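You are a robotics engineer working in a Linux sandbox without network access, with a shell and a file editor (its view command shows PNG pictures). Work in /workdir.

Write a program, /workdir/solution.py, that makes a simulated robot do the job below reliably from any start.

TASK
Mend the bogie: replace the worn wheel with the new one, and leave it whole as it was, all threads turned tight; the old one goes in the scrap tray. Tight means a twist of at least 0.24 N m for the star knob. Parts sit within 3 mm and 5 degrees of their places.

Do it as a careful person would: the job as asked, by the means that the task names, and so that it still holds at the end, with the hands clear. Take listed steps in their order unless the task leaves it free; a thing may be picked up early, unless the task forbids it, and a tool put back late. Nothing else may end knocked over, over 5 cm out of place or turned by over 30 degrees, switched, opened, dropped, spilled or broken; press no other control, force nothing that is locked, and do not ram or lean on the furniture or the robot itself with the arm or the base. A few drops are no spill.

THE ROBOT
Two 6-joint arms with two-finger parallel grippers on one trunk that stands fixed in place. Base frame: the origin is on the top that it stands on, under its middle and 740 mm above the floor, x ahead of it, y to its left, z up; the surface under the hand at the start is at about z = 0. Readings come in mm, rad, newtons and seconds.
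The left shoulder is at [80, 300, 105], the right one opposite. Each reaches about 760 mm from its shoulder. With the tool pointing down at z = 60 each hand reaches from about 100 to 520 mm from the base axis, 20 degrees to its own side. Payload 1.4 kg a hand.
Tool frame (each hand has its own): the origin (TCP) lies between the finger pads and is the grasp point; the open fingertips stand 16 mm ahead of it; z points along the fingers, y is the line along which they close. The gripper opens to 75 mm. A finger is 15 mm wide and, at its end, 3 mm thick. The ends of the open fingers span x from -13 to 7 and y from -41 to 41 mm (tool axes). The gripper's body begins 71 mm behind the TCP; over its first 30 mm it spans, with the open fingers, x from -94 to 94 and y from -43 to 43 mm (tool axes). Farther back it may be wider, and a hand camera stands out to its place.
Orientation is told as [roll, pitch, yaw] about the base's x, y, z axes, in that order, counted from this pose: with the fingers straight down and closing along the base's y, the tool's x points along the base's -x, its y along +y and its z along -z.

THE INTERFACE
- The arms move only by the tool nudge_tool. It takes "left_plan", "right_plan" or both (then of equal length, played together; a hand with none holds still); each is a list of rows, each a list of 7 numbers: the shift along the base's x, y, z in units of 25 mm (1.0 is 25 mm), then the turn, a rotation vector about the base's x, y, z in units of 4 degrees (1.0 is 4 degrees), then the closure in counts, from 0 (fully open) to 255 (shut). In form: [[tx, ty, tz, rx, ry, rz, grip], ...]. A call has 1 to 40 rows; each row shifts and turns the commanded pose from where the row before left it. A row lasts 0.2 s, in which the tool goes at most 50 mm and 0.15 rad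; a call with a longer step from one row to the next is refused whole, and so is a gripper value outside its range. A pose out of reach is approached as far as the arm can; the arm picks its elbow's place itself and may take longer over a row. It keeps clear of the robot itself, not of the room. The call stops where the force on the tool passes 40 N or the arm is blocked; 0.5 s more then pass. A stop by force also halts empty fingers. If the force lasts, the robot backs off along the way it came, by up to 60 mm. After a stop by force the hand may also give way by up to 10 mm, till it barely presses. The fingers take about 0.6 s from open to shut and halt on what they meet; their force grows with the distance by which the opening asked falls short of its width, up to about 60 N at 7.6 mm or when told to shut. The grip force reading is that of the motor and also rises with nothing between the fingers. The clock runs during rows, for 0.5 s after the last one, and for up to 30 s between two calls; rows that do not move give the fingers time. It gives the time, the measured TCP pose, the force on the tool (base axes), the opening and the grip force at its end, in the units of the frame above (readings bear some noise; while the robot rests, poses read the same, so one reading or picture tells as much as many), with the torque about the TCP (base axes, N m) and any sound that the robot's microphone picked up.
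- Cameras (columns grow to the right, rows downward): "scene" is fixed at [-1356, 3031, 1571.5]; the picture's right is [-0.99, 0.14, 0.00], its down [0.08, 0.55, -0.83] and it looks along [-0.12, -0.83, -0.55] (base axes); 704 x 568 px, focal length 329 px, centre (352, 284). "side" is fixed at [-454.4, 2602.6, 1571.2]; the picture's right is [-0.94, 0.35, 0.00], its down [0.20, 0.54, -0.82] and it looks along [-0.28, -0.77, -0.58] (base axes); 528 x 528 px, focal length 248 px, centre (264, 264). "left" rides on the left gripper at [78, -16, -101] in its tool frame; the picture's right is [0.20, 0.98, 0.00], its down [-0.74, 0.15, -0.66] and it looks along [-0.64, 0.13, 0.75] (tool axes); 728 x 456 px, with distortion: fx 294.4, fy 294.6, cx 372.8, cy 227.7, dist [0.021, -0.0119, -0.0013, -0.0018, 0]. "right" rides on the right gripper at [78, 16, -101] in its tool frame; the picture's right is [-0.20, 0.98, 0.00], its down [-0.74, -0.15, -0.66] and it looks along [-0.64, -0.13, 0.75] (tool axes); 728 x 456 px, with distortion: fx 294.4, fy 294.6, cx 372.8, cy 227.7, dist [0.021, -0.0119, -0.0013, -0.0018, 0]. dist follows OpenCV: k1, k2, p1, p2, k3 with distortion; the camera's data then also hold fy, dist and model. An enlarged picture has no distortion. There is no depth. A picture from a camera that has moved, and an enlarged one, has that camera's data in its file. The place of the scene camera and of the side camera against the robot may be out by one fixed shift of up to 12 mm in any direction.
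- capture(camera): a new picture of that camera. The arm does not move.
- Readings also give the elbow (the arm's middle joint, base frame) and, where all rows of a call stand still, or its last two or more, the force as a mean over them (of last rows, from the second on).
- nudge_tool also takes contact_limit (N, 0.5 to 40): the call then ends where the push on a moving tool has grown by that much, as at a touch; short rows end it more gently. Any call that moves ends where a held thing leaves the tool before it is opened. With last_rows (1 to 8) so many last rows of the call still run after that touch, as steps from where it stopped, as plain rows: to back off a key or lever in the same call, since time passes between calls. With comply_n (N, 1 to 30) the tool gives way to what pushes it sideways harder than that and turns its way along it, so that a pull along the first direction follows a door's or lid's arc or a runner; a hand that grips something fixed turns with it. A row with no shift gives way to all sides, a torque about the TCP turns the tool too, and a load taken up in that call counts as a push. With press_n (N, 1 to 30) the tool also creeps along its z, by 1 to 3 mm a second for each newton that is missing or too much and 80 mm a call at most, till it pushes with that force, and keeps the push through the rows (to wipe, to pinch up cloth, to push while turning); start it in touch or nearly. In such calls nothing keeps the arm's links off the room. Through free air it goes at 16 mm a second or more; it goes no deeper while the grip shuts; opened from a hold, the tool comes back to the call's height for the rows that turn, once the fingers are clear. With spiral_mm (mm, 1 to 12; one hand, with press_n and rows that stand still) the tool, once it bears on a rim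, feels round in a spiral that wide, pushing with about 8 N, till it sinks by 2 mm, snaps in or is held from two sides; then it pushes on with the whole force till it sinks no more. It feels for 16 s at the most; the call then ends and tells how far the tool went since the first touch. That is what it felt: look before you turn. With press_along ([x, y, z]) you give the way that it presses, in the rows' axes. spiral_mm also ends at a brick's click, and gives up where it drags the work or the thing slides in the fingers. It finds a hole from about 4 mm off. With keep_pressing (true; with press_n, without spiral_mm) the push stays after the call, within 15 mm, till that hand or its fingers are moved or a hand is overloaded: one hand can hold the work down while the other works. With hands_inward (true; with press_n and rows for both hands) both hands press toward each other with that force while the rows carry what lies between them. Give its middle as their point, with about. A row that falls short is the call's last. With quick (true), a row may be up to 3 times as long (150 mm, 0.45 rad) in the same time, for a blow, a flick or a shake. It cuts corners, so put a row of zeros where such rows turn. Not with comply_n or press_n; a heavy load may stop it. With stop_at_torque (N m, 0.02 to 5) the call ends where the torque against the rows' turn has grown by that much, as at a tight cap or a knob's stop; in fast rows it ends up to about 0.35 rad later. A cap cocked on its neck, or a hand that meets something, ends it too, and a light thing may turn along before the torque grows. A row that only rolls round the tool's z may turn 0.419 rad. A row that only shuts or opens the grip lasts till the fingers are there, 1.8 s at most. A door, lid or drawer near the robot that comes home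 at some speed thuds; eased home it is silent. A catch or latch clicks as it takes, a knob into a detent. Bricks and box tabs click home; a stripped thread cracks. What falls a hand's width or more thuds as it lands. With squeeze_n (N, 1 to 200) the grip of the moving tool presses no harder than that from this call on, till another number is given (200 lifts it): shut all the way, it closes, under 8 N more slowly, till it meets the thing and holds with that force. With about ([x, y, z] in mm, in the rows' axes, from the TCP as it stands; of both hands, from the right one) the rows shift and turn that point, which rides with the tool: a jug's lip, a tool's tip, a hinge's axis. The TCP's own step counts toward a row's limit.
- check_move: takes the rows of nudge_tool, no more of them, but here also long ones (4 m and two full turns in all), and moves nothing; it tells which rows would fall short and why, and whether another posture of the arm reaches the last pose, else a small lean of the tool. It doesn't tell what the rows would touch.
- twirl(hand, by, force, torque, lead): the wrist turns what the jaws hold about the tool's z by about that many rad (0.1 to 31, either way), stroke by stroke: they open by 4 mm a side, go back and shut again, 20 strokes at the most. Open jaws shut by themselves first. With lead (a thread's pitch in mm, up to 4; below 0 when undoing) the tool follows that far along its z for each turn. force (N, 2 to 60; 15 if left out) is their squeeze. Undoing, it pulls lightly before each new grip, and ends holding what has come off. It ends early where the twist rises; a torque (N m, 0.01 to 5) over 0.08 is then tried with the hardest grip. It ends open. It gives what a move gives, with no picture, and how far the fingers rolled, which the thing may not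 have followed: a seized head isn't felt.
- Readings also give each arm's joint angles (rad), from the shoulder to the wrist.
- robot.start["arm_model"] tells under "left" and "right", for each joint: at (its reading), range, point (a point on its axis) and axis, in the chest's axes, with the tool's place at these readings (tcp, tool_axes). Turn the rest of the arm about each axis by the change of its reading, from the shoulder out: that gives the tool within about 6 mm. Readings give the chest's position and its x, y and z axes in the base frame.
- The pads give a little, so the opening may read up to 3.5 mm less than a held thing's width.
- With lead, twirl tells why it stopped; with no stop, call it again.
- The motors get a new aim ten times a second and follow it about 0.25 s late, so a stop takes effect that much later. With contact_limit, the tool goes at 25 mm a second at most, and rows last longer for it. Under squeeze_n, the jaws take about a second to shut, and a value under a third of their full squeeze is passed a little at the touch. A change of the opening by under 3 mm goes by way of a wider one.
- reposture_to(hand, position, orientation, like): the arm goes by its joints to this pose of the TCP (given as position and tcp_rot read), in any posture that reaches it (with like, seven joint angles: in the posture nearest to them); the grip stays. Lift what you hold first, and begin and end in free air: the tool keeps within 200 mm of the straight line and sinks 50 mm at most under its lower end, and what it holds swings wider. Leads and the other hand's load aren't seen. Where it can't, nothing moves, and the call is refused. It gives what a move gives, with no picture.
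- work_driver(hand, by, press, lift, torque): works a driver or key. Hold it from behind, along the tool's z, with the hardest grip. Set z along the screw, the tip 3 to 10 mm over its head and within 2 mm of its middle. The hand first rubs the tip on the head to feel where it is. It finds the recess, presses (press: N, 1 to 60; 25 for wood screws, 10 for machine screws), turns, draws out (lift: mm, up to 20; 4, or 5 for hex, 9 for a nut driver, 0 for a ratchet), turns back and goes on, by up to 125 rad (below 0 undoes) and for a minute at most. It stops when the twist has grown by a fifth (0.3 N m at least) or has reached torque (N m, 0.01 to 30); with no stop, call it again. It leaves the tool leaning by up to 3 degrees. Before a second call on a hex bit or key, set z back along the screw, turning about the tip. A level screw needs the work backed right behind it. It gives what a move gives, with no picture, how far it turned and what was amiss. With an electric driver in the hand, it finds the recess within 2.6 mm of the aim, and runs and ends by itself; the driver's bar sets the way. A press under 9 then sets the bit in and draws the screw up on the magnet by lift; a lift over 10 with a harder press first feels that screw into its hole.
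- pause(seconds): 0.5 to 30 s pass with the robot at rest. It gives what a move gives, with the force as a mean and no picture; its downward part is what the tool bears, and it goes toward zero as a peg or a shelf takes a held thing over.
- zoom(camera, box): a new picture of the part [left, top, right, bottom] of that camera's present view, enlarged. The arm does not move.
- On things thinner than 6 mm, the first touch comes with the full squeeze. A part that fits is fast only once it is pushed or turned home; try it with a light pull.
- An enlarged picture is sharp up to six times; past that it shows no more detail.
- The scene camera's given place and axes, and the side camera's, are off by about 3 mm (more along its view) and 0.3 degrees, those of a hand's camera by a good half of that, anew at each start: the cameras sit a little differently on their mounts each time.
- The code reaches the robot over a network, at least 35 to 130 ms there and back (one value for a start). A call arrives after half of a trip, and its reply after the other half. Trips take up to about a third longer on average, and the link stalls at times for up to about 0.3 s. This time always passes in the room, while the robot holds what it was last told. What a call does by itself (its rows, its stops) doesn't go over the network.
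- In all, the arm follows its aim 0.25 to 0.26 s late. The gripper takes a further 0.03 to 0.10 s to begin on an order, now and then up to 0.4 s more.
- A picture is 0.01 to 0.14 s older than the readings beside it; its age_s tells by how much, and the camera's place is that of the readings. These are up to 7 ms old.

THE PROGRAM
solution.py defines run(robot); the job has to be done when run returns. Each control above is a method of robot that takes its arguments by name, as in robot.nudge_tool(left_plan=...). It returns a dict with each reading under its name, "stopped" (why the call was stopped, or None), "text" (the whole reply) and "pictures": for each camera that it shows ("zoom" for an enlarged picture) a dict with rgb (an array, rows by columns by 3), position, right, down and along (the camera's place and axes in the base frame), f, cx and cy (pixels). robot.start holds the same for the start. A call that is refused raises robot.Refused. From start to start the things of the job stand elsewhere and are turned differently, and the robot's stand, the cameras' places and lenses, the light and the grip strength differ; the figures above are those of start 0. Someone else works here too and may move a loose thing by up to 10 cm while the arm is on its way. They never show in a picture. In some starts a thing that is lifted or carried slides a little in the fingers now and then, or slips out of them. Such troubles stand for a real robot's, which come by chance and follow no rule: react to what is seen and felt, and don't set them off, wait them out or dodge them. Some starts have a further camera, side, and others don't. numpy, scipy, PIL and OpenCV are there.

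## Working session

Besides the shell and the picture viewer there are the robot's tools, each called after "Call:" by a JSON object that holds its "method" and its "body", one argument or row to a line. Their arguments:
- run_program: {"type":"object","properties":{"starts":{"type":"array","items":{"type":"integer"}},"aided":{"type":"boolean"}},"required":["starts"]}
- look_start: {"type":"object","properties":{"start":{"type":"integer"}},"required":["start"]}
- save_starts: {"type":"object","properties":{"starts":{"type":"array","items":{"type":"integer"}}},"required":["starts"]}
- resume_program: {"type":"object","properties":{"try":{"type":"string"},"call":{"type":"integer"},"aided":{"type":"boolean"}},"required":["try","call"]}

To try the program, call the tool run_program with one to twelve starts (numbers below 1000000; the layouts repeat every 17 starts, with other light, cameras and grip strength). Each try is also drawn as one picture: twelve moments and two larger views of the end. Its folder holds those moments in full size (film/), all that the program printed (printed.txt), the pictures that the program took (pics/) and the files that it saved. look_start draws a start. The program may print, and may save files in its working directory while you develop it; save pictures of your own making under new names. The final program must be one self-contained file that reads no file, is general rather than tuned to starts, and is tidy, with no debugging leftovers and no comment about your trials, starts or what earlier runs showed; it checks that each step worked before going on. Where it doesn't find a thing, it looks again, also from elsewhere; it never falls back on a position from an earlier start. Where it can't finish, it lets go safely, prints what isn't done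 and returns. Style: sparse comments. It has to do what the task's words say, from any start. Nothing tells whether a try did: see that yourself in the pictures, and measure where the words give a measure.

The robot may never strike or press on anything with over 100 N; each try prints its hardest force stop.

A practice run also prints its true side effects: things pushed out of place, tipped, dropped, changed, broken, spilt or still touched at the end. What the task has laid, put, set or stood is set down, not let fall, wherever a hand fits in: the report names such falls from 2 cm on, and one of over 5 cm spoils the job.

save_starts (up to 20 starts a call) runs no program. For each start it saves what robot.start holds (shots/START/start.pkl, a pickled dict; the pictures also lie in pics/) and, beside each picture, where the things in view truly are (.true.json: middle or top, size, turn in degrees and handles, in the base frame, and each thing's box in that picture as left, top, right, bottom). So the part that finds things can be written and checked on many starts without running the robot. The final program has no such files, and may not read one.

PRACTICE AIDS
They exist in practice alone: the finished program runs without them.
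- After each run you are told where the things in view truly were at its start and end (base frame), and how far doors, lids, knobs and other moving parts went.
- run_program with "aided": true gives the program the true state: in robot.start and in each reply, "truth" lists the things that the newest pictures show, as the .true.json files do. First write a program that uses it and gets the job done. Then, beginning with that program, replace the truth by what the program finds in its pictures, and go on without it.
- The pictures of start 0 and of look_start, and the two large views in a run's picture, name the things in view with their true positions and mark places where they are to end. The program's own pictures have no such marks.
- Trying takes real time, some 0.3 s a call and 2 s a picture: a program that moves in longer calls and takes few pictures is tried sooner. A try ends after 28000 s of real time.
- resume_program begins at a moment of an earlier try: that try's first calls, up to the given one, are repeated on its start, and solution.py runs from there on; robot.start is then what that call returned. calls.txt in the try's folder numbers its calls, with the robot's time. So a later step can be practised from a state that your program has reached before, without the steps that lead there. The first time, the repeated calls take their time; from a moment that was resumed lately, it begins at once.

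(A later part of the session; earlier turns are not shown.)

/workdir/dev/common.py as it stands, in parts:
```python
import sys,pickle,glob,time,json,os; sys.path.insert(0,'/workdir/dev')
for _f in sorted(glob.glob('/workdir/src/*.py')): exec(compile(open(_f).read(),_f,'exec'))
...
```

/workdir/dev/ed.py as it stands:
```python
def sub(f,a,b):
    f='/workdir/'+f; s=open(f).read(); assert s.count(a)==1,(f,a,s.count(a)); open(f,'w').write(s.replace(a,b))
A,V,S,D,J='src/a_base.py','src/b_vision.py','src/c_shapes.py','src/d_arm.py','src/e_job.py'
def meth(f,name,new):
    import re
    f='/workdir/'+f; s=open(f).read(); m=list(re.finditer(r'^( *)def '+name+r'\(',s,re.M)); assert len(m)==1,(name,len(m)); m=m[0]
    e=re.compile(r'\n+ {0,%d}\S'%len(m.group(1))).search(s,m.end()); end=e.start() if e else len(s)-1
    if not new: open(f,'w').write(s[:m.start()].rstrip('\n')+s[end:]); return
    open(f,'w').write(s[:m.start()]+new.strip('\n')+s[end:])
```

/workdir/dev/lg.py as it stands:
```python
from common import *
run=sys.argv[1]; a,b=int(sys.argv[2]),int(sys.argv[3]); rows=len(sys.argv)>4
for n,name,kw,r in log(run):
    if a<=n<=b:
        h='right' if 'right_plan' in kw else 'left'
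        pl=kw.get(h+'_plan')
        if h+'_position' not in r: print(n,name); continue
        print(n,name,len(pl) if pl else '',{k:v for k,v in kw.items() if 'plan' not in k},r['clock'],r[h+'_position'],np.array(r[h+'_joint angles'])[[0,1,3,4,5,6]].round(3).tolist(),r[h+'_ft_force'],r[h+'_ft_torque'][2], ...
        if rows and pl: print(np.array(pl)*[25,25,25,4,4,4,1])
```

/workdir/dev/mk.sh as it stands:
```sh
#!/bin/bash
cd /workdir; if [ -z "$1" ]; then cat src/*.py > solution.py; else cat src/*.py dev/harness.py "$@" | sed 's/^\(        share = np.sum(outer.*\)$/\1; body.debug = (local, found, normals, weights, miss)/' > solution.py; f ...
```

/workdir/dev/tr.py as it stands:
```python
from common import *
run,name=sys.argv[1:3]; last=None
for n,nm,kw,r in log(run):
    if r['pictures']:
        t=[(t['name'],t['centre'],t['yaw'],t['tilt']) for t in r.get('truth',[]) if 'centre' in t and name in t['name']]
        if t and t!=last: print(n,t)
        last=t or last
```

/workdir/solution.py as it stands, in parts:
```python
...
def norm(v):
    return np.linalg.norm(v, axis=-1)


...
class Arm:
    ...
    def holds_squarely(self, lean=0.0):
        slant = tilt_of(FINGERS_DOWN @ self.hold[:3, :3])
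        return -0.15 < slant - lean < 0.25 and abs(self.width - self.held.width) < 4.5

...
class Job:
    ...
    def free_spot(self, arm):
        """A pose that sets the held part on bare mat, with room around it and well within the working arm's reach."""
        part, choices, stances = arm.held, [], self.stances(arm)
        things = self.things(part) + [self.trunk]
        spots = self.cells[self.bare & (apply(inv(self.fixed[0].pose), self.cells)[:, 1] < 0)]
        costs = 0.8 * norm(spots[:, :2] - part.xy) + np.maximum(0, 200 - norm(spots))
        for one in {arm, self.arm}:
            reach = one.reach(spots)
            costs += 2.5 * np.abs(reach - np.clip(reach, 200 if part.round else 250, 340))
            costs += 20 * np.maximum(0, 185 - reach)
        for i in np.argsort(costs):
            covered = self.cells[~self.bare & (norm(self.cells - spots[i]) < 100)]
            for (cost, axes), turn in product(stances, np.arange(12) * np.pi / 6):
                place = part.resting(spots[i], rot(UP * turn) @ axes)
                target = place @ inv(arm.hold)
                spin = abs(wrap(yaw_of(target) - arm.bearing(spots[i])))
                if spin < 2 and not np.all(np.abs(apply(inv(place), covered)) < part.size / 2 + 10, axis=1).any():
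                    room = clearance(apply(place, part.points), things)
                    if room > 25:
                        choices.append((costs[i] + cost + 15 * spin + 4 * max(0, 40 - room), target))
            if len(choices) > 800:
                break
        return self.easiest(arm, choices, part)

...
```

```bash
cd /workdir; rm -rf /tmp/src_040; cp -r src /tmp/src_040; export OMP_NUM_THREADS=1; python3 dev/lg.py 040_start5 78 86 | cut -c1-190; awk '$1>=76 && $1<=95' runs/040_start5/trace.txt | grep -v " look " | cut -c1-180; for s in 8 85; do python3 dev/tr.py 040_start$s worn | tail -3; done; awk '$1>=172 && $1<=330' runs/040_start85/trace.txt | grep -v " look " | cut -c1-180
```

```text
78 zoom
79 check_move
80 nudge_tool 35 {'quick': False} 258.6 [188.1, 141.1, 38.1] [1.108, -0.127, 2.304, 0.958, 1.614, -0.981] [0.4, 0.0, 2.2] 0.04 33.0 
81 zoom
82 nudge_tool 3 {} 261.6 [189.3, 139.5, 37.6] [1.107, -0.127, 2.306, 0.946, 1.614, -0.981] [0.2, 0.7, 1.8] 0.0 0.0 stopped in row 1 (left hand): the held thing left the tool; the commanded p
83 nudge_tool 5 {} 263.4 [189.9, 139.4, 67.6] [1.105, -0.162, 2.21, 1.079, 1.614, -0.984] [0.6, 1.1, -2.6] -0.03 15.0 
84 zoom
85 check_move
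86 nudge_tool 13 {'quick': True} 267.9 [259.8, 147.7, 115.4] [0.581, 0.023, 1.834, 1.244, 1.607, 0.564] [-0.6, -0.7, 1.5] -0.06 15.0 
76 turn True 246.5 over 7.5 spin 2.09 [ 0.2  2.6 11.7 -0.4 -0.4 -0. ] [-0.4  0.5 -2.3] -0.02 32.5 [([258.0, 199.0, 92.0], -51.0, 1)]
78   confirm left knob True (0.77, 0.91, 1) [259.9 201.8  95.9] yaw -50.2 tilt 1.2 [([257.0, 200.0, 106.0], -50.0, 1)]
81   confirm left knob True (0.6, 0.73, 1) [190.7 157.2   2.7] yaw 105.8 tilt 0.8 [([189.0, 155.0, 9.0], 106.0, 0)]
82 PRINT   [82] stopped in row 1 (left hand): the held thing left the tool
84   confirm left knob True (0.71, 0.83, 3) [191.9 160.    1.8] yaw 95.2 tilt 1.6 [([190.0, 158.0, 9.0], 96.0, 0)]
84 STEP take off the guard
87   confirm guard True (0.91, 0.97, 1) [261.2 151.2  51.8] yaw -90.3 tilt 0.1 [([259.0, 150.0, 65.0], -90.0, 0)]
92   confirm guard True (0.92, 0.98, 1) [260.8 151.7  91.7] yaw -90.1 tilt 0.8 [([259.0, 151.0, 105.0], -90.0, 1)]
95   confirm guard True (0.76, 0.99, 1) [197.2  -9.5  11.3] yaw 149.5 tilt 0.7 [([200.0, -11.0, 20.0], 150.0, 2)]
115 [('worn wheel', [557.0, 328.0, 57.0], 167.0, 7)]
117 [('worn wheel', [555.0, 330.0, 28.0], 167.0, 4)]
120 [('worn wheel', [562.0, 329.0, 17.0], 167.0, 0)]
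117 [('worn wheel', [262.0, 482.0, 64.0], -32.0, 1)]
119 [('worn wheel', [260.0, 479.0, 34.0], -32.0, 1)]
122 [('worn wheel', [260.0, 479.0, 17.0], -32.0, 0)]
172   confirm guard True (0.9, 0.99, 1) [210.5  21.3   1. ] yaw 177.2 tilt 0.5 [([225.0, 20.0, 13.0], 180.0, 0)]
177   confirm guard True (0.9, 1.0, 1) [209.5  20.6  14.4] yaw 177.4 tilt 0.2 [([223.0, 20.0, 26.0], 180.0, 0)]
179 PRINT   [179] stopped in row 15 (left hand): the held thing left the tool
179 PRINT Trying again: the guard isn't in the fingers.
181   find guard True (0.84, 0.99, 36) [217.5  67.7  29. ] yaw 44.9 tilt 168.4 [([229.0, 68.0, 16.0], -132.0, 168)] 48
184   find guard True (0.74, 0.97, 17) [217.4  67.5  29.5] yaw 45.4 tilt 168.0 [([229.0, 68.0, 16.0], -132.0, 168)] 51
187   confirm guard True (0.86, 0.97, 1) [217.5  68.   29.7] yaw 45.2 tilt 167.5 [([229.0, 68.0, 16.0], -132.0, 168)]
190   settle True 1 [-1.5 -0.3  0.2  0.1 -0.7  0.3]
193   confirm guard True (0.77, 0.99, 1) [216.   66.9  62.9] yaw 44.1 tilt 167.7 [([228.0, 67.0, 49.0], -133.0, 168)]
196   confirm guard True (0.89, 0.97, 1) [181.5   1.5  27.1] yaw 28.4 tilt 134.2 [([200.0, -6.0, 17.0], -148.0, 136)]
199   confirm guard False (0.03, 0.05, 1) [184.7  -8.5  23.6] yaw 29.3 tilt 131.1 [([210.0, -27.0, 13.0], -147.0, 180)]
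202   find guard True (0.77, 1.0, 11) [195.5 -25.3  27.3] yaw 30.0 tilt 179.2 [([210.0, -27.0, 13.0], -147.0, 180)] 60
205   confirm guard True (0.76, 0.95, 1) [194.9 -25.4  27.9] yaw 29.9 tilt 178.5 [([210.0, -27.0, 13.0], -147.0, 180)]
210   confirm guard True (0.69, 0.98, 1) [195.3 -26.7  38.5] yaw 30.0 tilt 177.8 [([211.0, -28.0, 23.0], -147.0, 179)]
213   confirm guard True (0.82, 0.9, 1) [163.2   6.3  31.6] yaw 60.2 tilt 143.0 [([182.0, 1.0, 20.0], -117.0, 146)]
216   confirm guard True (0.76, 0.83, 1) [161.2   5.   19.1] yaw 61.0 tilt 142.1 [([183.0, 0.0, 11.0], -117.0, 111)]
219   find guard True (0.87, 0.99, 11) [158.6   9.8  16.8] yaw 60.9 tilt 109.8 [([183.0, 0.0, 11.0], -117.0, 111)] 68
222   confirm guard True (0.96, 0.97, 1) [156.8  10.3  17.4] yaw 60.6 tilt 110.3 [([183.0, 0.0, 11.0], -117.0, 111)]
231   settle False 4 [-0.1  0.6 -1.2 -4.3 -1.7  0. ]
236   settle True 3 [ 0.   0.9 -1.9 -4.3 -1.7 -0.2]
237 PRINT Trying again: the fingers don't get round the guard.
239   find guard True (0.69, 0.99, 11) [149.7  18.5  14.6] yaw -162.4 tilt 89.6 [([175.0, 9.0, 13.0], -116.0, 90)] 73
242   find guard True (0.77, 1.0, 11) [149.4  18.3  14.9] yaw -149.8 tilt 89.6 [([175.0, 9.0, 13.0], -116.0, 90)] 75
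245   confirm guard True (0.95, 0.98, 1) [150.2  17.9  13.7] yaw -120.5 tilt 89.8 [([175.0, 9.0, 13.0], -116.0, 90)]
248   settle True 1 [-1.8  1.3 -2.1  0.5  0.4 -0.1]
251   confirm guard True (0.97, 1.0, 1) [144.1  21.8  24.9] yaw 53.6 tilt 90.4 [([169.0, 12.0, 23.0], -116.0, 91)]
254   confirm guard True (0.71, 0.85, 1) [83.5 82.9 17.8] yaw 149.0 tilt 45.3 [([90.0, 68.0, 26.0], 153.0, 46)]
257   confirm guard True (0.25, 0.28, 1) [82.  76.5  5.1] yaw 147.9 tilt 42.8 [([92.0, 68.0, 13.0], 152.0, 0)]
260   find guard False (0.41, 0.7, 11) [82.  76.5  5.1] yaw 147.9 tilt 42.8 [([92.0, 68.0, 13.0], 152.0, 0)] 84
263   find guard True (0.81, 0.98, 11) [81.6 76.3  1.1] yaw 148.8 tilt 0.2 [([92.0, 68.0, 13.0], 152.0, 0)] 86
266   confirm guard True (0.91, 0.99, 1) [81.2 75.1  0.7] yaw 149.1 tilt 0.2 [([92.0, 68.0, 13.0], 152.0, 0)]
271   confirm guard True (0.89, 0.99, 1) [81.  74.9 14.8] yaw 149.1 tilt 0.3 [([92.0, 69.0, 26.0], 152.0, 0)]
274   confirm guard True (0.88, 0.99, 1) [99.9 83.6 10.9] yaw 149.2 tilt 1.0 [([110.0, 78.0, 23.0], 152.0, 1)]
277   confirm guard True (0.9, 0.99, 1) [99.2 79.8  1.4] yaw 149.2 tilt 0.3 [([110.0, 75.0, 13.0], 152.0, 0)]
280   confirm guard True (0.89, 0.99, 1) [99.2 80.   0.9] yaw 149.2 tilt 0.5 [([110.0, 75.0, 13.0], 152.0, 0)]
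285   confirm guard True (0.87, 0.99, 1) [99.4 80.  13.9] yaw 149.4 tilt 0.5 [([110.0, 75.0, 26.0], 152.0, 1)]
288   confirm guard True (0.9, 0.99, 1) [176.8   6.1   9.1] yaw 179.2 tilt 1.9 [([191.0, 4.0, 21.0], -178.0, 1)]
291   confirm guard True (0.9, 0.99, 1) [177.6  -1.    1.6] yaw 179.1 tilt 0.7 [([192.0, 0.0, 13.0], -178.0, 0)]
294   confirm guard True (0.84, 0.99, 1) [178.    2.8   1.2] yaw 179.3 tilt 0.6 [([192.0, 0.0, 13.0], -178.0, 0)]
299   confirm guard True (0.85, 0.98, 1) [178.1   0.7  13.3] yaw 179.5 tilt 0.7 [([192.0, -2.0, 24.0], -178.0, 0)]
302   confirm guard True (0.94, 0.99, 1) [256.  198.3  94.8] yaw -93.1 tilt 0.6 [([259.0, 199.0, 108.0], -91.0, 1)]
304   confirm guard True (0.93, 0.99, 1) [256.4 199.5  80.5] yaw -93.0 tilt 0.7 [([259.0, 200.0, 94.0], -91.0, 1)]
306   confirm guard True (0.91, 0.98, 1) [256.9 200.1  80.3] yaw -92.7 tilt 0.9 [([259.0, 201.0, 94.0], -91.0, 1)]
306   line_up 2 [ 0.8 -0.2  3.8  0.7 -0.6  0.2]
307   eased 5 [-0.1  0.1 -7.2  1.9  2.   0.3] [ 1.   0.6 -0.8]
310   confirm guard True (0.94, 0.99, 1) [256.2 200.2  51.8] yaw -93.4 tilt 0.3 [([259.0, 200.0, 65.0], -91.0, 0)]
310 STEP fit the left knob
313   confirm left knob True (0.78, 0.93, 3) [258.3 369.9   0.5] yaw -65.7 tilt 1.4 [([253.0, 368.0, 9.0], -63.0, 0)]
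318   confirm left knob True (0.75, 0.91, 1) [259.  369.   16.1] yaw -65.6 tilt 1.7 [([253.0, 368.0, 25.0], -62.0, 0)]
321   confirm left knob True (0.79, 0.98, 1) [258. 248.  98.] yaw 2.7 tilt 0.3 [([258.0, 248.0, 107.0], 6.0, 1)]
323   confirm left knob True (0.87, 1.0, 1) [257.5 248.   81.2] yaw 2.8 tilt 0.3 [([258.0, 248.0, 90.0], 6.0, 1)]
326   confirm left knob True (0.86, 1.0, 1) [258.9 247.6  80.9] yaw 2.9 tilt 0.4 [([259.0, 247.0, 89.0], 6.0, 1)]
326   line_up 3 [ 0.4 -0.6  4.4 -0.3 -0.2 -0.2]
327   eased 6 [-0.8 -0.  -6.3  0.7  2.7 -0.2] [-1.9  0.4 -0.2]
330   confirm left knob True (0.72, 0.87, 3) [258.4 248.3  69.4] yaw 4.3 tilt 1.1 [([259.0, 248.0, 78.0], 8.0, 0)]
330 STEP fit the right knob
```

```bash
cd /workdir && cat > /tmp/e6.py <<'EOF'
import sys; sys.path.insert(0,'/workdir/dev')
from ed import *
sub(J,'''        costs = 0.8 * norm(spots[:, :2] - part.xy) + np.maximum(0, 200 - norm(spots))
''','''        costs = 0.8 * norm(spots[:, :2] - part.xy)
        costs += (1 if arm.holds_squarely() else 3) * np.maximum(0, 200 - norm(spots))
''')
EOF
python3 /tmp/e6.py && dev/mk.sh dev/full.py && cp solution.py /tmp/sol_041.py
```

```text
(no output)
```

Call:
{"method": "run_program", "body": {
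  "starts": [2018,2019,2020,2021,2022,2023,2024,2025,2031,2032,2041,2042],
  "aided": true
}}

```text
start 2018: the program ran to its end; ended at 743 s after 310 calls; force stops 0; side effects: none; picture: runs/041_start2018/film.png
truly, at the start (base frame, mm): wheel middle [418.0, -126.0, 13.0], turned -4.0 degrees; scrap tray top [309.0, 430.0, 4.0], turned -90.0 degrees; leaflet middle [583.0, 262.0, 133.0], turned -90.0 degrees; scrap tray middle [309.0, 430.0, 18.0], turned -90.0 degrees
truly, at the end (base frame, mm): wheel middle [309.0, 198.0, 38.0], turned -90.0 degrees; wheel middle [309.0, 102.0, 38.0], turned 109.0 degrees; wheel guard middle [309.0, 150.0, 65.0], turned -90.0 degrees; star knob middle [309.0, 198.0, 70.0], turned -104.0 degrees; star knob middle [309.0, 102.0, 70.0], turned 164.0 degrees; worn wheel middle [311.0, 430.0, 17.0], turned -45.0 degrees; scrap tray top [309.0, 430.0, 4.0], turned -90.0 degrees; scrap tray middle [309.0, 430.0, 18.0], turned -90.0 degrees; leaflet middle [583.0, 262.0, 133.0], turned -90.0 degrees
done
real 841 cpu 74

start 2019: the program ran to its end; ended at 748 s after 345 calls; force stops 0; side effects: none; picture: runs/041_start2019/film.png
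truly, at the start (base frame, mm): leaflet middle [494.0, 202.0, 133.0], turned -83.0 degrees; scrap tray middle [209.0, 430.0, 18.0], turned -90.0 degrees
truly, at the end (base frame, mm): wheel middle [209.0, 198.0, 38.0], turned -90.0 degrees; wheel middle [209.0, 102.0, 38.0], turned -116.0 degrees; wheel guard middle [209.0, 150.0, 65.0], turned -91.0 degrees; star knob middle [209.0, 198.0, 70.0], turned -30.0 degrees; star knob middle [209.0, 102.0, 70.0], turned -173.0 degrees; worn wheel middle [206.0, 431.0, 17.0], turned -35.0 degrees; scrap tray top [209.0, 430.0, 4.0], turned -90.0 degrees; scrap tray middle [209.0, 430.0, 18.0], turned -90.0 degrees; leaflet middle [494.0, 202.0, 133.0], turned -83.0 degrees
done
real 902 cpu 66

start 2020: the program ran to its end; ended at 700 s after 314 calls; force stops 0; side effects: none; picture: runs/041_start2020/film.png
truly, at the start (base frame, mm): wheel middle [309.0, 298.0, 38.0], turned -90.0 degrees; wheel guard middle [309.0, 250.0, 65.0], turned -90.0 degrees; star knob middle [309.0, 298.0, 70.0], turned -90.0 degrees; leaflet middle [577.0, 147.0, 133.0], turned -74.0 degrees; scrap tray middle [309.0, 530.0, 18.0], turned -90.0 degrees
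truly, at the end (base frame, mm): wheel middle [309.0, 298.0, 38.0], turned -90.0 degrees; wheel middle [309.0, 202.0, 38.0], turned -119.0 degrees; wheel guard middle [309.0, 250.0, 65.0], turned -90.0 degrees; star knob middle [309.0, 298.0, 70.0], turned -39.0 degrees; star knob middle [309.0, 202.0, 70.0], turned -73.0 degrees; worn wheel middle [307.0, 528.0, 17.0], turned -29.0 degrees; scrap tray middle [309.0, 530.0, 18.0], turned -90.0 degrees
done
real 834 cpu 61

start 2021: the program ran to its end; ended at 673 s after 269 calls; force stops 0; side effects: none; picture: runs/041_start2021/film.png
truly, at the start (base frame, mm): scrap tray top [309.0, 480.0, 4.0], turned -90.0 degrees; leaflet middle [570.0, 230.0, 133.0], turned -101.0 degrees; scrap tray middle [309.0, 480.0, 18.0], turned -90.0 degrees
truly, at the end (base frame, mm): wheel middle [309.0, 248.0, 38.0], turned -90.0 degrees; wheel middle [309.0, 152.0, 38.0], turned -119.0 degrees; wheel guard middle [309.0, 200.0, 65.0], turned -91.0 degrees; star knob middle [309.0, 248.0, 70.0], turned -51.0 degrees; star knob middle [309.0, 152.0, 70.0], turned -136.0 degrees; worn wheel middle [308.0, 481.0, 17.0], turned -27.0 degrees; scrap tray top [309.0, 480.0, 4.0], turned -90.0 degrees; scrap tray middle [309.0, 480.0, 18.0], turned -90.0 degrees; leaflet middle [570.0, 230.0, 133.0], turned -101.0 degrees
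done
real 782 cpu 61

start 2022: the program ran to its end; ended at 711 s after 304 calls; force stops 0; side effects: none; picture: runs/041_start2022/film.png
truly, at the start (base frame, mm): wheel middle [309.0, 248.0, 38.0], turned -90.0 degrees; scrap tray top [309.0, 480.0, 4.0], turned -90.0 degrees; scrap tray middle [309.0, 480.0, 18.0], turned -90.0 degrees; leaflet middle [581.0, 70.0, 133.0], turned -79.0 degrees
truly, at the end (base frame, mm): wheel middle [309.0, 248.0, 38.0], turned -90.0 degrees; wheel middle [309.0, 152.0, 38.0], turned 176.0 degrees; wheel guard middle [309.0, 200.0, 65.0], turned -90.0 degrees; star knob middle [309.0, 248.0, 70.0], turned -112.0 degrees; star knob middle [309.0, 152.0, 70.0], turned -150.0 degrees; worn wheel middle [309.0, 478.0, 17.0], turned -36.0 degrees; scrap tray top [309.0, 480.0, 4.0], turned -90.0 degrees; scrap tray middle [309.0, 480.0, 18.0], turned -90.0 degrees; leaflet middle [581.0, 70.0, 133.0], turned -79.0 degrees
  [83] stopped in row 7 (left hand): the held thing left the tool
Trying again: the guard isn't in the fingers.
done
real 844 cpu 78

start 2023: the program ran to its end; ended at 675 s after 271 calls; force stops 0; side effects: none; picture: runs/041_start2023/film.png
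truly, at the start (base frame, mm): leaflet middle [536.0, 202.0, 133.0], turned -93.0 degrees; scrap tray middle [259.0, 480.0, 18.0], turned -90.0 degrees
truly, at the end (base frame, mm): wheel middle [259.0, 248.0, 38.0], turned -90.0 degrees; wheel middle [259.0, 152.0, 38.0], turned 13.0 degrees; wheel guard middle [259.0, 200.0, 65.0], turned -90.0 degrees; star knob middle [259.0, 248.0, 70.0], turned -25.0 degrees; worn wheel middle [261.0, 478.0, 17.0], turned -32.0 degrees; scrap tray middle [259.0, 480.0, 18.0], turned -90.0 degrees; leaflet middle [536.0, 202.0, 133.0], turned -93.0 degrees
done
real 829 cpu 63

start 2024: the program ran to its end; ended at 699 s after 281 calls; force stops 0; side effects: none; picture: runs/041_start2024/film.png
truly, at the start (base frame, mm): leaflet middle [496.0, 206.0, 133.0], turned -106.0 degrees; scrap tray middle [259.0, 530.0, 18.0], turned -90.0 degrees
truly, at the end (base frame, mm): wheel middle [259.0, 298.0, 38.0], turned -90.0 degrees; wheel middle [259.0, 202.0, 38.0], turned -163.0 degrees; wheel guard middle [259.0, 250.0, 65.0], turned -90.0 degrees; star knob middle [259.0, 298.0, 70.0], turned 69.0 degrees; worn wheel middle [261.0, 531.0, 17.0], turned -14.0 degrees; scrap tray middle [259.0, 530.0, 18.0], turned -90.0 degrees; leaflet middle [496.0, 206.0, 133.0], turned -106.0 degrees
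  [122] stopped in row 8 (left hand): the held thing left the tool
Trying again: the new wheel isn't in the fingers.
done
real 826 cpu 69

start 2025: the program ran to its end; ended at 774 s after 346 calls; force stops 0; side effects: none; picture: runs/041_start2025/film.png
truly, at the start (base frame, mm): wheel middle [448.0, 91.0, 38.0], turned 180.0 degrees; wheel middle [25.0, 109.0, 13.0], turned -112.0 degrees; wheel guard middle [400.0, 91.0, 65.0], turned -180.0 degrees; star knob middle [448.0, 91.0, 70.0], turned -180.0 degrees; worn wheel middle [352.0, 91.0, 38.0], turned 180.0 degrees; scrap tray top [680.0, 91.0, 4.0], turned -180.0 degrees; leaflet middle [427.0, -123.0, 133.0], turned -171.0 degrees; scrap tray middle [680.0, 91.0, 18.0], turned -180.0 degrees
truly, at the end (base frame, mm): wheel middle [448.0, 91.0, 38.0], turned 180.0 degrees; wheel middle [352.0, 91.0, 38.0], turned 73.0 degrees; wheel guard middle [400.0, 91.0, 65.0], turned 180.0 degrees; star knob middle [448.0, 91.0, 70.0], turned 173.0 degrees; star knob middle [352.0, 91.0, 70.0], turned 161.0 degrees; worn wheel middle [670.0, 92.0, 17.0], turned -163.0 degrees; scrap tray top [682.0, 90.0, 4.0], turned -180.0 degrees; leaflet middle [427.0, -123.0, 133.0], turned -171.0 degrees
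done
real 888 cpu 72

start 2031: the program ran to its end; ended at 709 s after 302 calls; force stops 0; side effects: none; picture: runs/041_start2031/film.png
truly, at the start (base frame, mm): wheel middle [394.0, 169.0, 38.0], turned -135.0 degrees; wheel middle [61.0, -140.0, 13.0], turned -81.0 degrees; wheel guard middle [360.0, 135.0, 65.0], turned -135.0 degrees; star knob middle [394.0, 169.0, 70.0], turned -135.0 degrees; scrap tray top [558.0, 333.0, 4.0], turned -135.0 degrees; scrap tray middle [558.0, 333.0, 18.0], turned -135.0 degrees; leaflet middle [638.0, 0.0, 133.0], turned -147.0 degrees
truly, at the end (base frame, mm): wheel middle [394.0, 169.0, 38.0], turned -135.0 degrees; wheel middle [326.0, 101.0, 38.0], turned 1.0 degrees; wheel guard middle [360.0, 135.0, 65.0], turned -136.0 degrees; star knob middle [394.0, 169.0, 70.0], turned -156.0 degrees; star knob middle [326.0, 101.0, 70.0], turned -131.0 degrees; worn wheel middle [559.0, 332.0, 17.0], turned 171.0 degrees; scrap tray middle [558.0, 333.0, 18.0], turned -135.0 degrees
done
real 822 cpu 73

start 2032: the program ran to its end; ended at 661 s after 271 calls; force stops 0; side effects: none; picture: runs/041_start2032/film.png
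truly, at the start (base frame, mm): wheel middle [259.0, 248.0, 38.0], turned -90.0 degrees; wheel guard middle [259.0, 200.0, 65.0], turned -90.0 degrees; star knob middle [259.0, 248.0, 70.0], turned -90.0 degrees; star knob middle [259.0, 152.0, 70.0], turned -90.0 degrees; worn wheel middle [259.0, 152.0, 38.0], turned -90.0 degrees; scrap tray top [259.0, 480.0, 4.0], turned -90.0 degrees; leaflet middle [496.0, 166.0, 133.0], turned -72.0 degrees; scrap tray middle [259.0, 480.0, 18.0], turned -90.0 degrees
truly, at the end (base frame, mm): wheel middle [259.0, 248.0, 38.0], turned -90.0 degrees; wheel middle [259.0, 152.0, 38.0], turned -75.0 degrees; wheel guard middle [259.0, 200.0, 65.0], turned -91.0 degrees; star knob middle [259.0, 248.0, 70.0], turned -63.0 degrees; star knob middle [259.0, 152.0, 70.0], turned -154.0 degrees; worn wheel middle [255.0, 479.0, 17.0], turned -31.0 degrees; scrap tray top [259.0, 480.0, 4.0], turned -90.0 degrees; scrap tray middle [259.0, 480.0, 18.0], turned -90.0 degrees; leaflet middle [496.0, 166.0, 133.0], turned -72.0 degrees
done
real 773 cpu 60

start 2041: the program ran to its end; ended at 714 s after 289 calls; force stops 0; side effects: none; picture: runs/041_start2041/film.png
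truly, at the start (base frame, mm): scrap tray top [259.0, 530.0, 4.0], turned -90.0 degrees; leaflet middle [495.0, 206.0, 133.0], turned -106.0 degrees; scrap tray middle [259.0, 530.0, 18.0], turned -90.0 degrees
truly, at the end (base frame, mm): wheel middle [259.0, 298.0, 38.0], turned -90.0 degrees; wheel guard middle [259.0, 250.0, 65.0], turned -91.0 degrees; star knob middle [259.0, 298.0, 70.0], turned -23.0 degrees; worn wheel middle [261.0, 530.0, 17.0], turned -14.0 degrees; scrap tray top [259.0, 530.0, 4.0], turned -90.0 degrees; scrap tray middle [259.0, 530.0, 18.0], turned -90.0 degrees; leaflet middle [495.0, 206.0, 133.0], turned -106.0 degrees
  [76] stopped in row 11 (left hand): the held thing left the tool
Trying again: the fingers have lost the left knob.
  [82] stopped in row 14 (left hand): the held thing left the tool
Trying again: the fingers have lost the left knob.
done
real 816 cpu 67

start 2042: the program ran to its end; ended at 768 s after 312 calls; force stops 0; side effects: none; picture: runs/041_start2042/film.png
truly, at the start (base frame, mm): wheel middle [448.0, 91.0, 38.0], turned 180.0 degrees; wheel guard middle [400.0, 91.0, 65.0], turned -180.0 degrees; star knob middle [448.0, 91.0, 70.0], turned -180.0 degrees; worn wheel middle [352.0, 91.0, 38.0], turned 180.0 degrees; leaflet middle [427.0, -123.0, 133.0], turned -171.0 degrees; scrap tray middle [680.0, 91.0, 18.0], turned -180.0 degrees
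truly, at the end (base frame, mm): wheel middle [448.0, 91.0, 38.0], turned 180.0 degrees; wheel guard middle [401.0, 91.0, 65.0], turned 180.0 degrees; star knob middle [448.0, 91.0, 70.0], turned -82.0 degrees; worn wheel middle [674.0, 89.0, 17.0], turned -163.0 degrees; scrap tray top [681.0, 91.0, 4.0], turned -180.0 degrees; leaflet middle [427.0, -123.0, 133.0], turned -171.0 degrees
done
real 868 cpu 71
```

```bash
cd /workdir; export OMP_NUM_THREADS=1; awk '$1>=52 && $1<=95' runs/041_start2041/trace.txt | grep -v " look " | cut -c1-180; python3 dev/lg.py 041_start2041 72 88 | cut -c1-170; echo; grep -A14 "STEP put" runs/041_start2025/trace.txt | cut -c1-170; python3 dev/tr.py 041_start2025 tray
```

```text
54   confirm right knob True (0.73, 0.9, 3) [179.3 123.4   1.1] yaw -86.1 tilt 1.5 [([175.0, 129.0, 9.0], -88.0, 0)]
54 STEP take off the left knob
56   confirm left knob True (0.75, 0.91, 3) [260.6 295.2  61.8] yaw -88.6 tilt 0.1 [([259.0, 298.0, 70.0], -90.0, 0)]
58 turn True 166.5 over 0.83 spin 2.04 [-0.1 -1.  -0.9 -0.6  0.6  0. ] [ -1.9  -1.2 -16.5] -0.06 32.8 [([259.0, 298.0, 71.0], 150.0, 0)]
60 turn True 175.4 over 1.66 spin 2.03 [-0.4 -0.9  1.1 -0.6  0.5  0. ] [ -1.7  -2.1 -14. ] -0.08 32.8 [([259.0, 298.0, 72.0], 29.0, 0)]
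62 turn True 184.3 over 2.5 spin 2.04 [ 0.  -1.4  1.3 -0.8  0.2  0. ] [ -0.9  -2.2 -15.1] -0.05 32.8 [([259.0, 298.0, 73.0], -90.0, 0)]
64 turn True 193.1 over 3.33 spin 2.03 [-0.2 -1.2  1.  -0.7  0.4  0. ] [ -0.9  -1.5 -13.1] -0.02 32.8 [([259.0, 298.0, 74.0], 150.0, 0)]
66 turn True 202.0 over 4.16 spin 2.04 [-0.1 -1.4  1.5 -0.6  0.2  0. ] [ -0.6  -0.8 -12.8] -0.07 32.8 [([259.0, 298.0, 75.0], 32.0, 0)]
68 turn True 210.8 over 5.0 spin 2.03 [ 0.1 -0.9  1.8 -0.6  0.4  0. ] [ -0.8  -2.  -10.5] -0.05 32.8 [([259.0, 298.0, 75.0], -88.0, 0)]
70 turn True 219.7 over 5.83 spin 2.03 [ 0.2 -1.8  2.  -0.8  0.   0. ] [ -0.8  -1.9 -14.7] -0.09 32.8 [([259.0, 298.0, 76.0], 153.0, 0)]
72 turn True 228.7 over 6.66 spin 2.04 [-0.2 -1.2  1.5 -0.5  0.2  0. ] [ -1.3  -1.7 -12.5] -0.08 32.6 [([259.0, 298.0, 77.0], 34.0, 0)]
74 turn True 237.7 over 7.49 spin 2.04 [-0.1 -1.7  4.  -0.8  0.   0. ] [-1.3  0.1 -4.9] 0.02 32.4 [([259.0, 298.0, 80.0], -84.0, 0)]
76 PRINT   [76] stopped in row 11 (left hand): the held thing left the tool
76 PRINT Trying again: the fingers have lost the left knob.
78   find left knob True (0.0, 0.0, 0) [261.3 295.1  68.5] yaw -87.0 tilt 0.2 [([259.0, 298.0, 78.0], -88.0, 0)] 19
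80   confirm left knob True (0.76, 0.89, 3) [260.9 295.1  68.7] yaw -86.9 tilt 0.8 [([259.0, 298.0, 78.0], -88.0, 0)]
82 PRINT   [82] stopped in row 14 (left hand): the held thing left the tool
82 PRINT Trying again: the fingers have lost the left knob.
84   find left knob True (0.0, 0.0, 0) [260.9 295.2  68.6] yaw -60.0 tilt 0.7 [([259.0, 298.0, 78.0], -121.0, 0)] 22
86   confirm left knob True (0.79, 0.91, 3) [260.7 295.   69.2] yaw -60.1 tilt 0.6 [([259.0, 298.0, 78.0], -121.0, 0)]
88 turn True 275.9 over 7.5 spin 2.04 [ 1.  -1.5 13.4  0.1 -0.6 -0. ] [-0.1  0.9 -1.7] 0.0 32.8 [([259.0, 297.0, 92.0], 120.0, 0)]
90   confirm left knob True (0.82, 0.97, 1) [260.9 294.3  93.3] yaw -178.5 tilt 1.0 [([260.0, 297.0, 103.0], 120.0, 0)]
93   confirm left knob True (0.75, 0.98, 1) [208.8 406.7  14.3] yaw 61.0 tilt 2.4 [([211.0, 411.0, 22.0], -1.0, 2)]
72 nudge_tool 17 {'quick': True} 228.7 [262.6, 296.8, 93.9] [-0.225, -0.346, 2.239, 1.237, 1.534, 1.859] [-1.3, -1.7, -12.5] -0.08 32.6 
73 nudge_tool 19 {'quick': True} 233.4 [258.6, 301.9, 92.3] [0.183, -0.379, 2.258, 1.237, 1.55, -1.916] [-0.9, -0.6, 1.5] 0.04 49.7 
74 nudge_tool 17 {'quick': True} 237.7 [262.7, 296.3, 97.2] [-0.229, -0.347, 2.229, 1.25, 1.527, 1.855] [-1.3, 0.1, -4.9] 0.02 32.4 
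75 nudge_tool 19 {'quick': True} 242.3 [258.7, 302.1, 92.3] [0.182, -0.382, 2.262, 1.234, 1.55, -1.916] [-0.4, -1.4, 1.8] 0.04 50.4 
76 nudge_tool 17 {'quick': True} 245.3 [233.9, 296.9, 97.9] [-0.033, -0.117, 2.065, 1.285, 1.525, 0.033] [-0.5, -0.1, -0.6] 0.0 0.0 stopped in row 11 (left hand): the hel
77 nudge_tool 5 {} 247.3 [236.6, 299.3, 113.7] [-0.035, -0.119, 2.002, 1.342, 1.525, -0.017] [0.5, -0.4, -1.9] 0.03 48.2 
78 capture
79 nudge_tool 8 {'quick': True} 252.8 [257.5, 296.4, 118.3] [0.0, -0.127, 1.969, 1.288, 1.552, 0.01] [1.2, 1.2, -0.8] -0.09 48.2 
80 zoom
81 nudge_tool 14 {'quick': True} 256.9 [258.4, 300.2, 89.6] [0.18, -0.379, 2.267, 1.229, 1.538, -1.927] [0.2, -1.6, 1.5] 0.04 50.2 
82 nudge_tool 17 {'quick': True} 260.4 [280.9, 309.6, 90.4] [-0.171, -0.176, 2.114, 1.091, 1.585, 0.771] [-1.1, 0.3, -1.1] -0.03 0.0 stopped in row 14 (left hand): the he
83 nudge_tool 5 {} 262.4 [280.0, 312.1, 116.0] [-0.164, -0.169, 2.005, 1.196, 1.581, 0.63] [0.4, -0.2, -2.2] 0.06 47.5 
84 capture
85 nudge_tool 8 {'quick': True} 267.1 [259.6, 291.2, 119.4] [-0.124, -0.161, 1.998, 1.295, 1.532, 0.653] [-0.9, -0.1, 2.3] -0.02 47.5 
86 zoom
87 nudge_tool 16 {'quick': True} 271.7 [258.7, 301.2, 89.6] [0.185, -0.372, 2.264, 1.232, 1.548, -1.923] [0.1, -0.9, 1.8] 0.03 50.4 
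88 nudge_tool 17 {'quick': True} 275.9 [263.9, 295.9, 106.3] [-0.208, -0.36, 2.199, 1.278, 1.546, 1.881] [-0.1, 0.9, -1.7] 0.0 32.8 

114 STEP put the worn wheel in the scrap tray
117 look l True 0.68 [ 1.  -0.7  0.7 -0.2 -0.6  0.3]
117   confirm worn wheel True (0.6, 0.84, 1) [354.3  90.6  24.6] yaw 179.0 tilt 0.5 [([352.0, 91.0, 38.0], 180.0, 0)]
122 look l True 0.86 [-2.   2.  -2.2  0.2  0.8 -0.5]
122   confirm worn wheel True (0.51, 0.7, 18) [352.1  93.5  91.4] yaw 173.6 tilt 1.2 [([349.0, 93.0, 104.0], -180.0, 1)]
125 look l False 0.0 [ 1.  -1.   1.1 -0.1 -0.2  0.2]
125   confirm scrap tray True (0.67, 0.72, 1) [687.7  89.5   1. ] yaw -0.3 tilt 0.7 [([680.0, 91.0, 18.0], -180.0, 0)]
127 look l False 0.0 [0. 0. 0. 0. 0. 0.]
127   confirm worn wheel False (0.13, 0.63, 18) [666.5  93.    6.3] yaw -169.2 tilt 0.8 [([665.0, 94.0, 17.0], -163.0, 1)]
130 look l False 0.0 [0. 0. 0. 0. 0. 0.]
130   confirm worn wheel True (0.61, 0.82, 1) [673.9  89.1   4.4] yaw -170.2 tilt 0.6 [([670.0, 92.0, 17.0], -163.0, 0)]
130 STEP fit the new wheel
133 look l False 0.0 [0. 0. 0. 0. 0. 0.]
133   confirm new wheel True (0.87, 0.99, 1) [ 25.8 107.7   3. ] yaw 53.1 tilt 0.5 [([25.0, 109.0, 13.0], -112.0, 0)]
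140 look l False 0.0 [0. 0. 0. 0. 0. 0.]
7 [('scrap tray', [680.0, 91.0, 18.0], -180.0, 0)]
130 [('scrap tray', [682.0, 90.0, 18.0], -180.0, 0)]
```

```bash
cd /workdir; ls; cat dev/mk.sh; wc -l src/*.py
```

```text
dev
pics
runs
shots
solution.py
src
src_024
start0
#!/bin/bash
cd /workdir; if [ -z "$1" ]; then cat src/*.py > solution.py; else cat src/*.py dev/harness.py "$@" | sed 's/^\(        share = np.sum(outer.*\)$/\1; body.debug = (local, found, normals, weights, miss)/' > solution.py; fi; python3 -m py_compile solution.py && rm -rf __pycache__
   90 src/a_base.py
  246 src/b_vision.py
  193 src/c_shapes.py
  261 src/d_arm.py
  776 src/e_job.py
 1566 total
```

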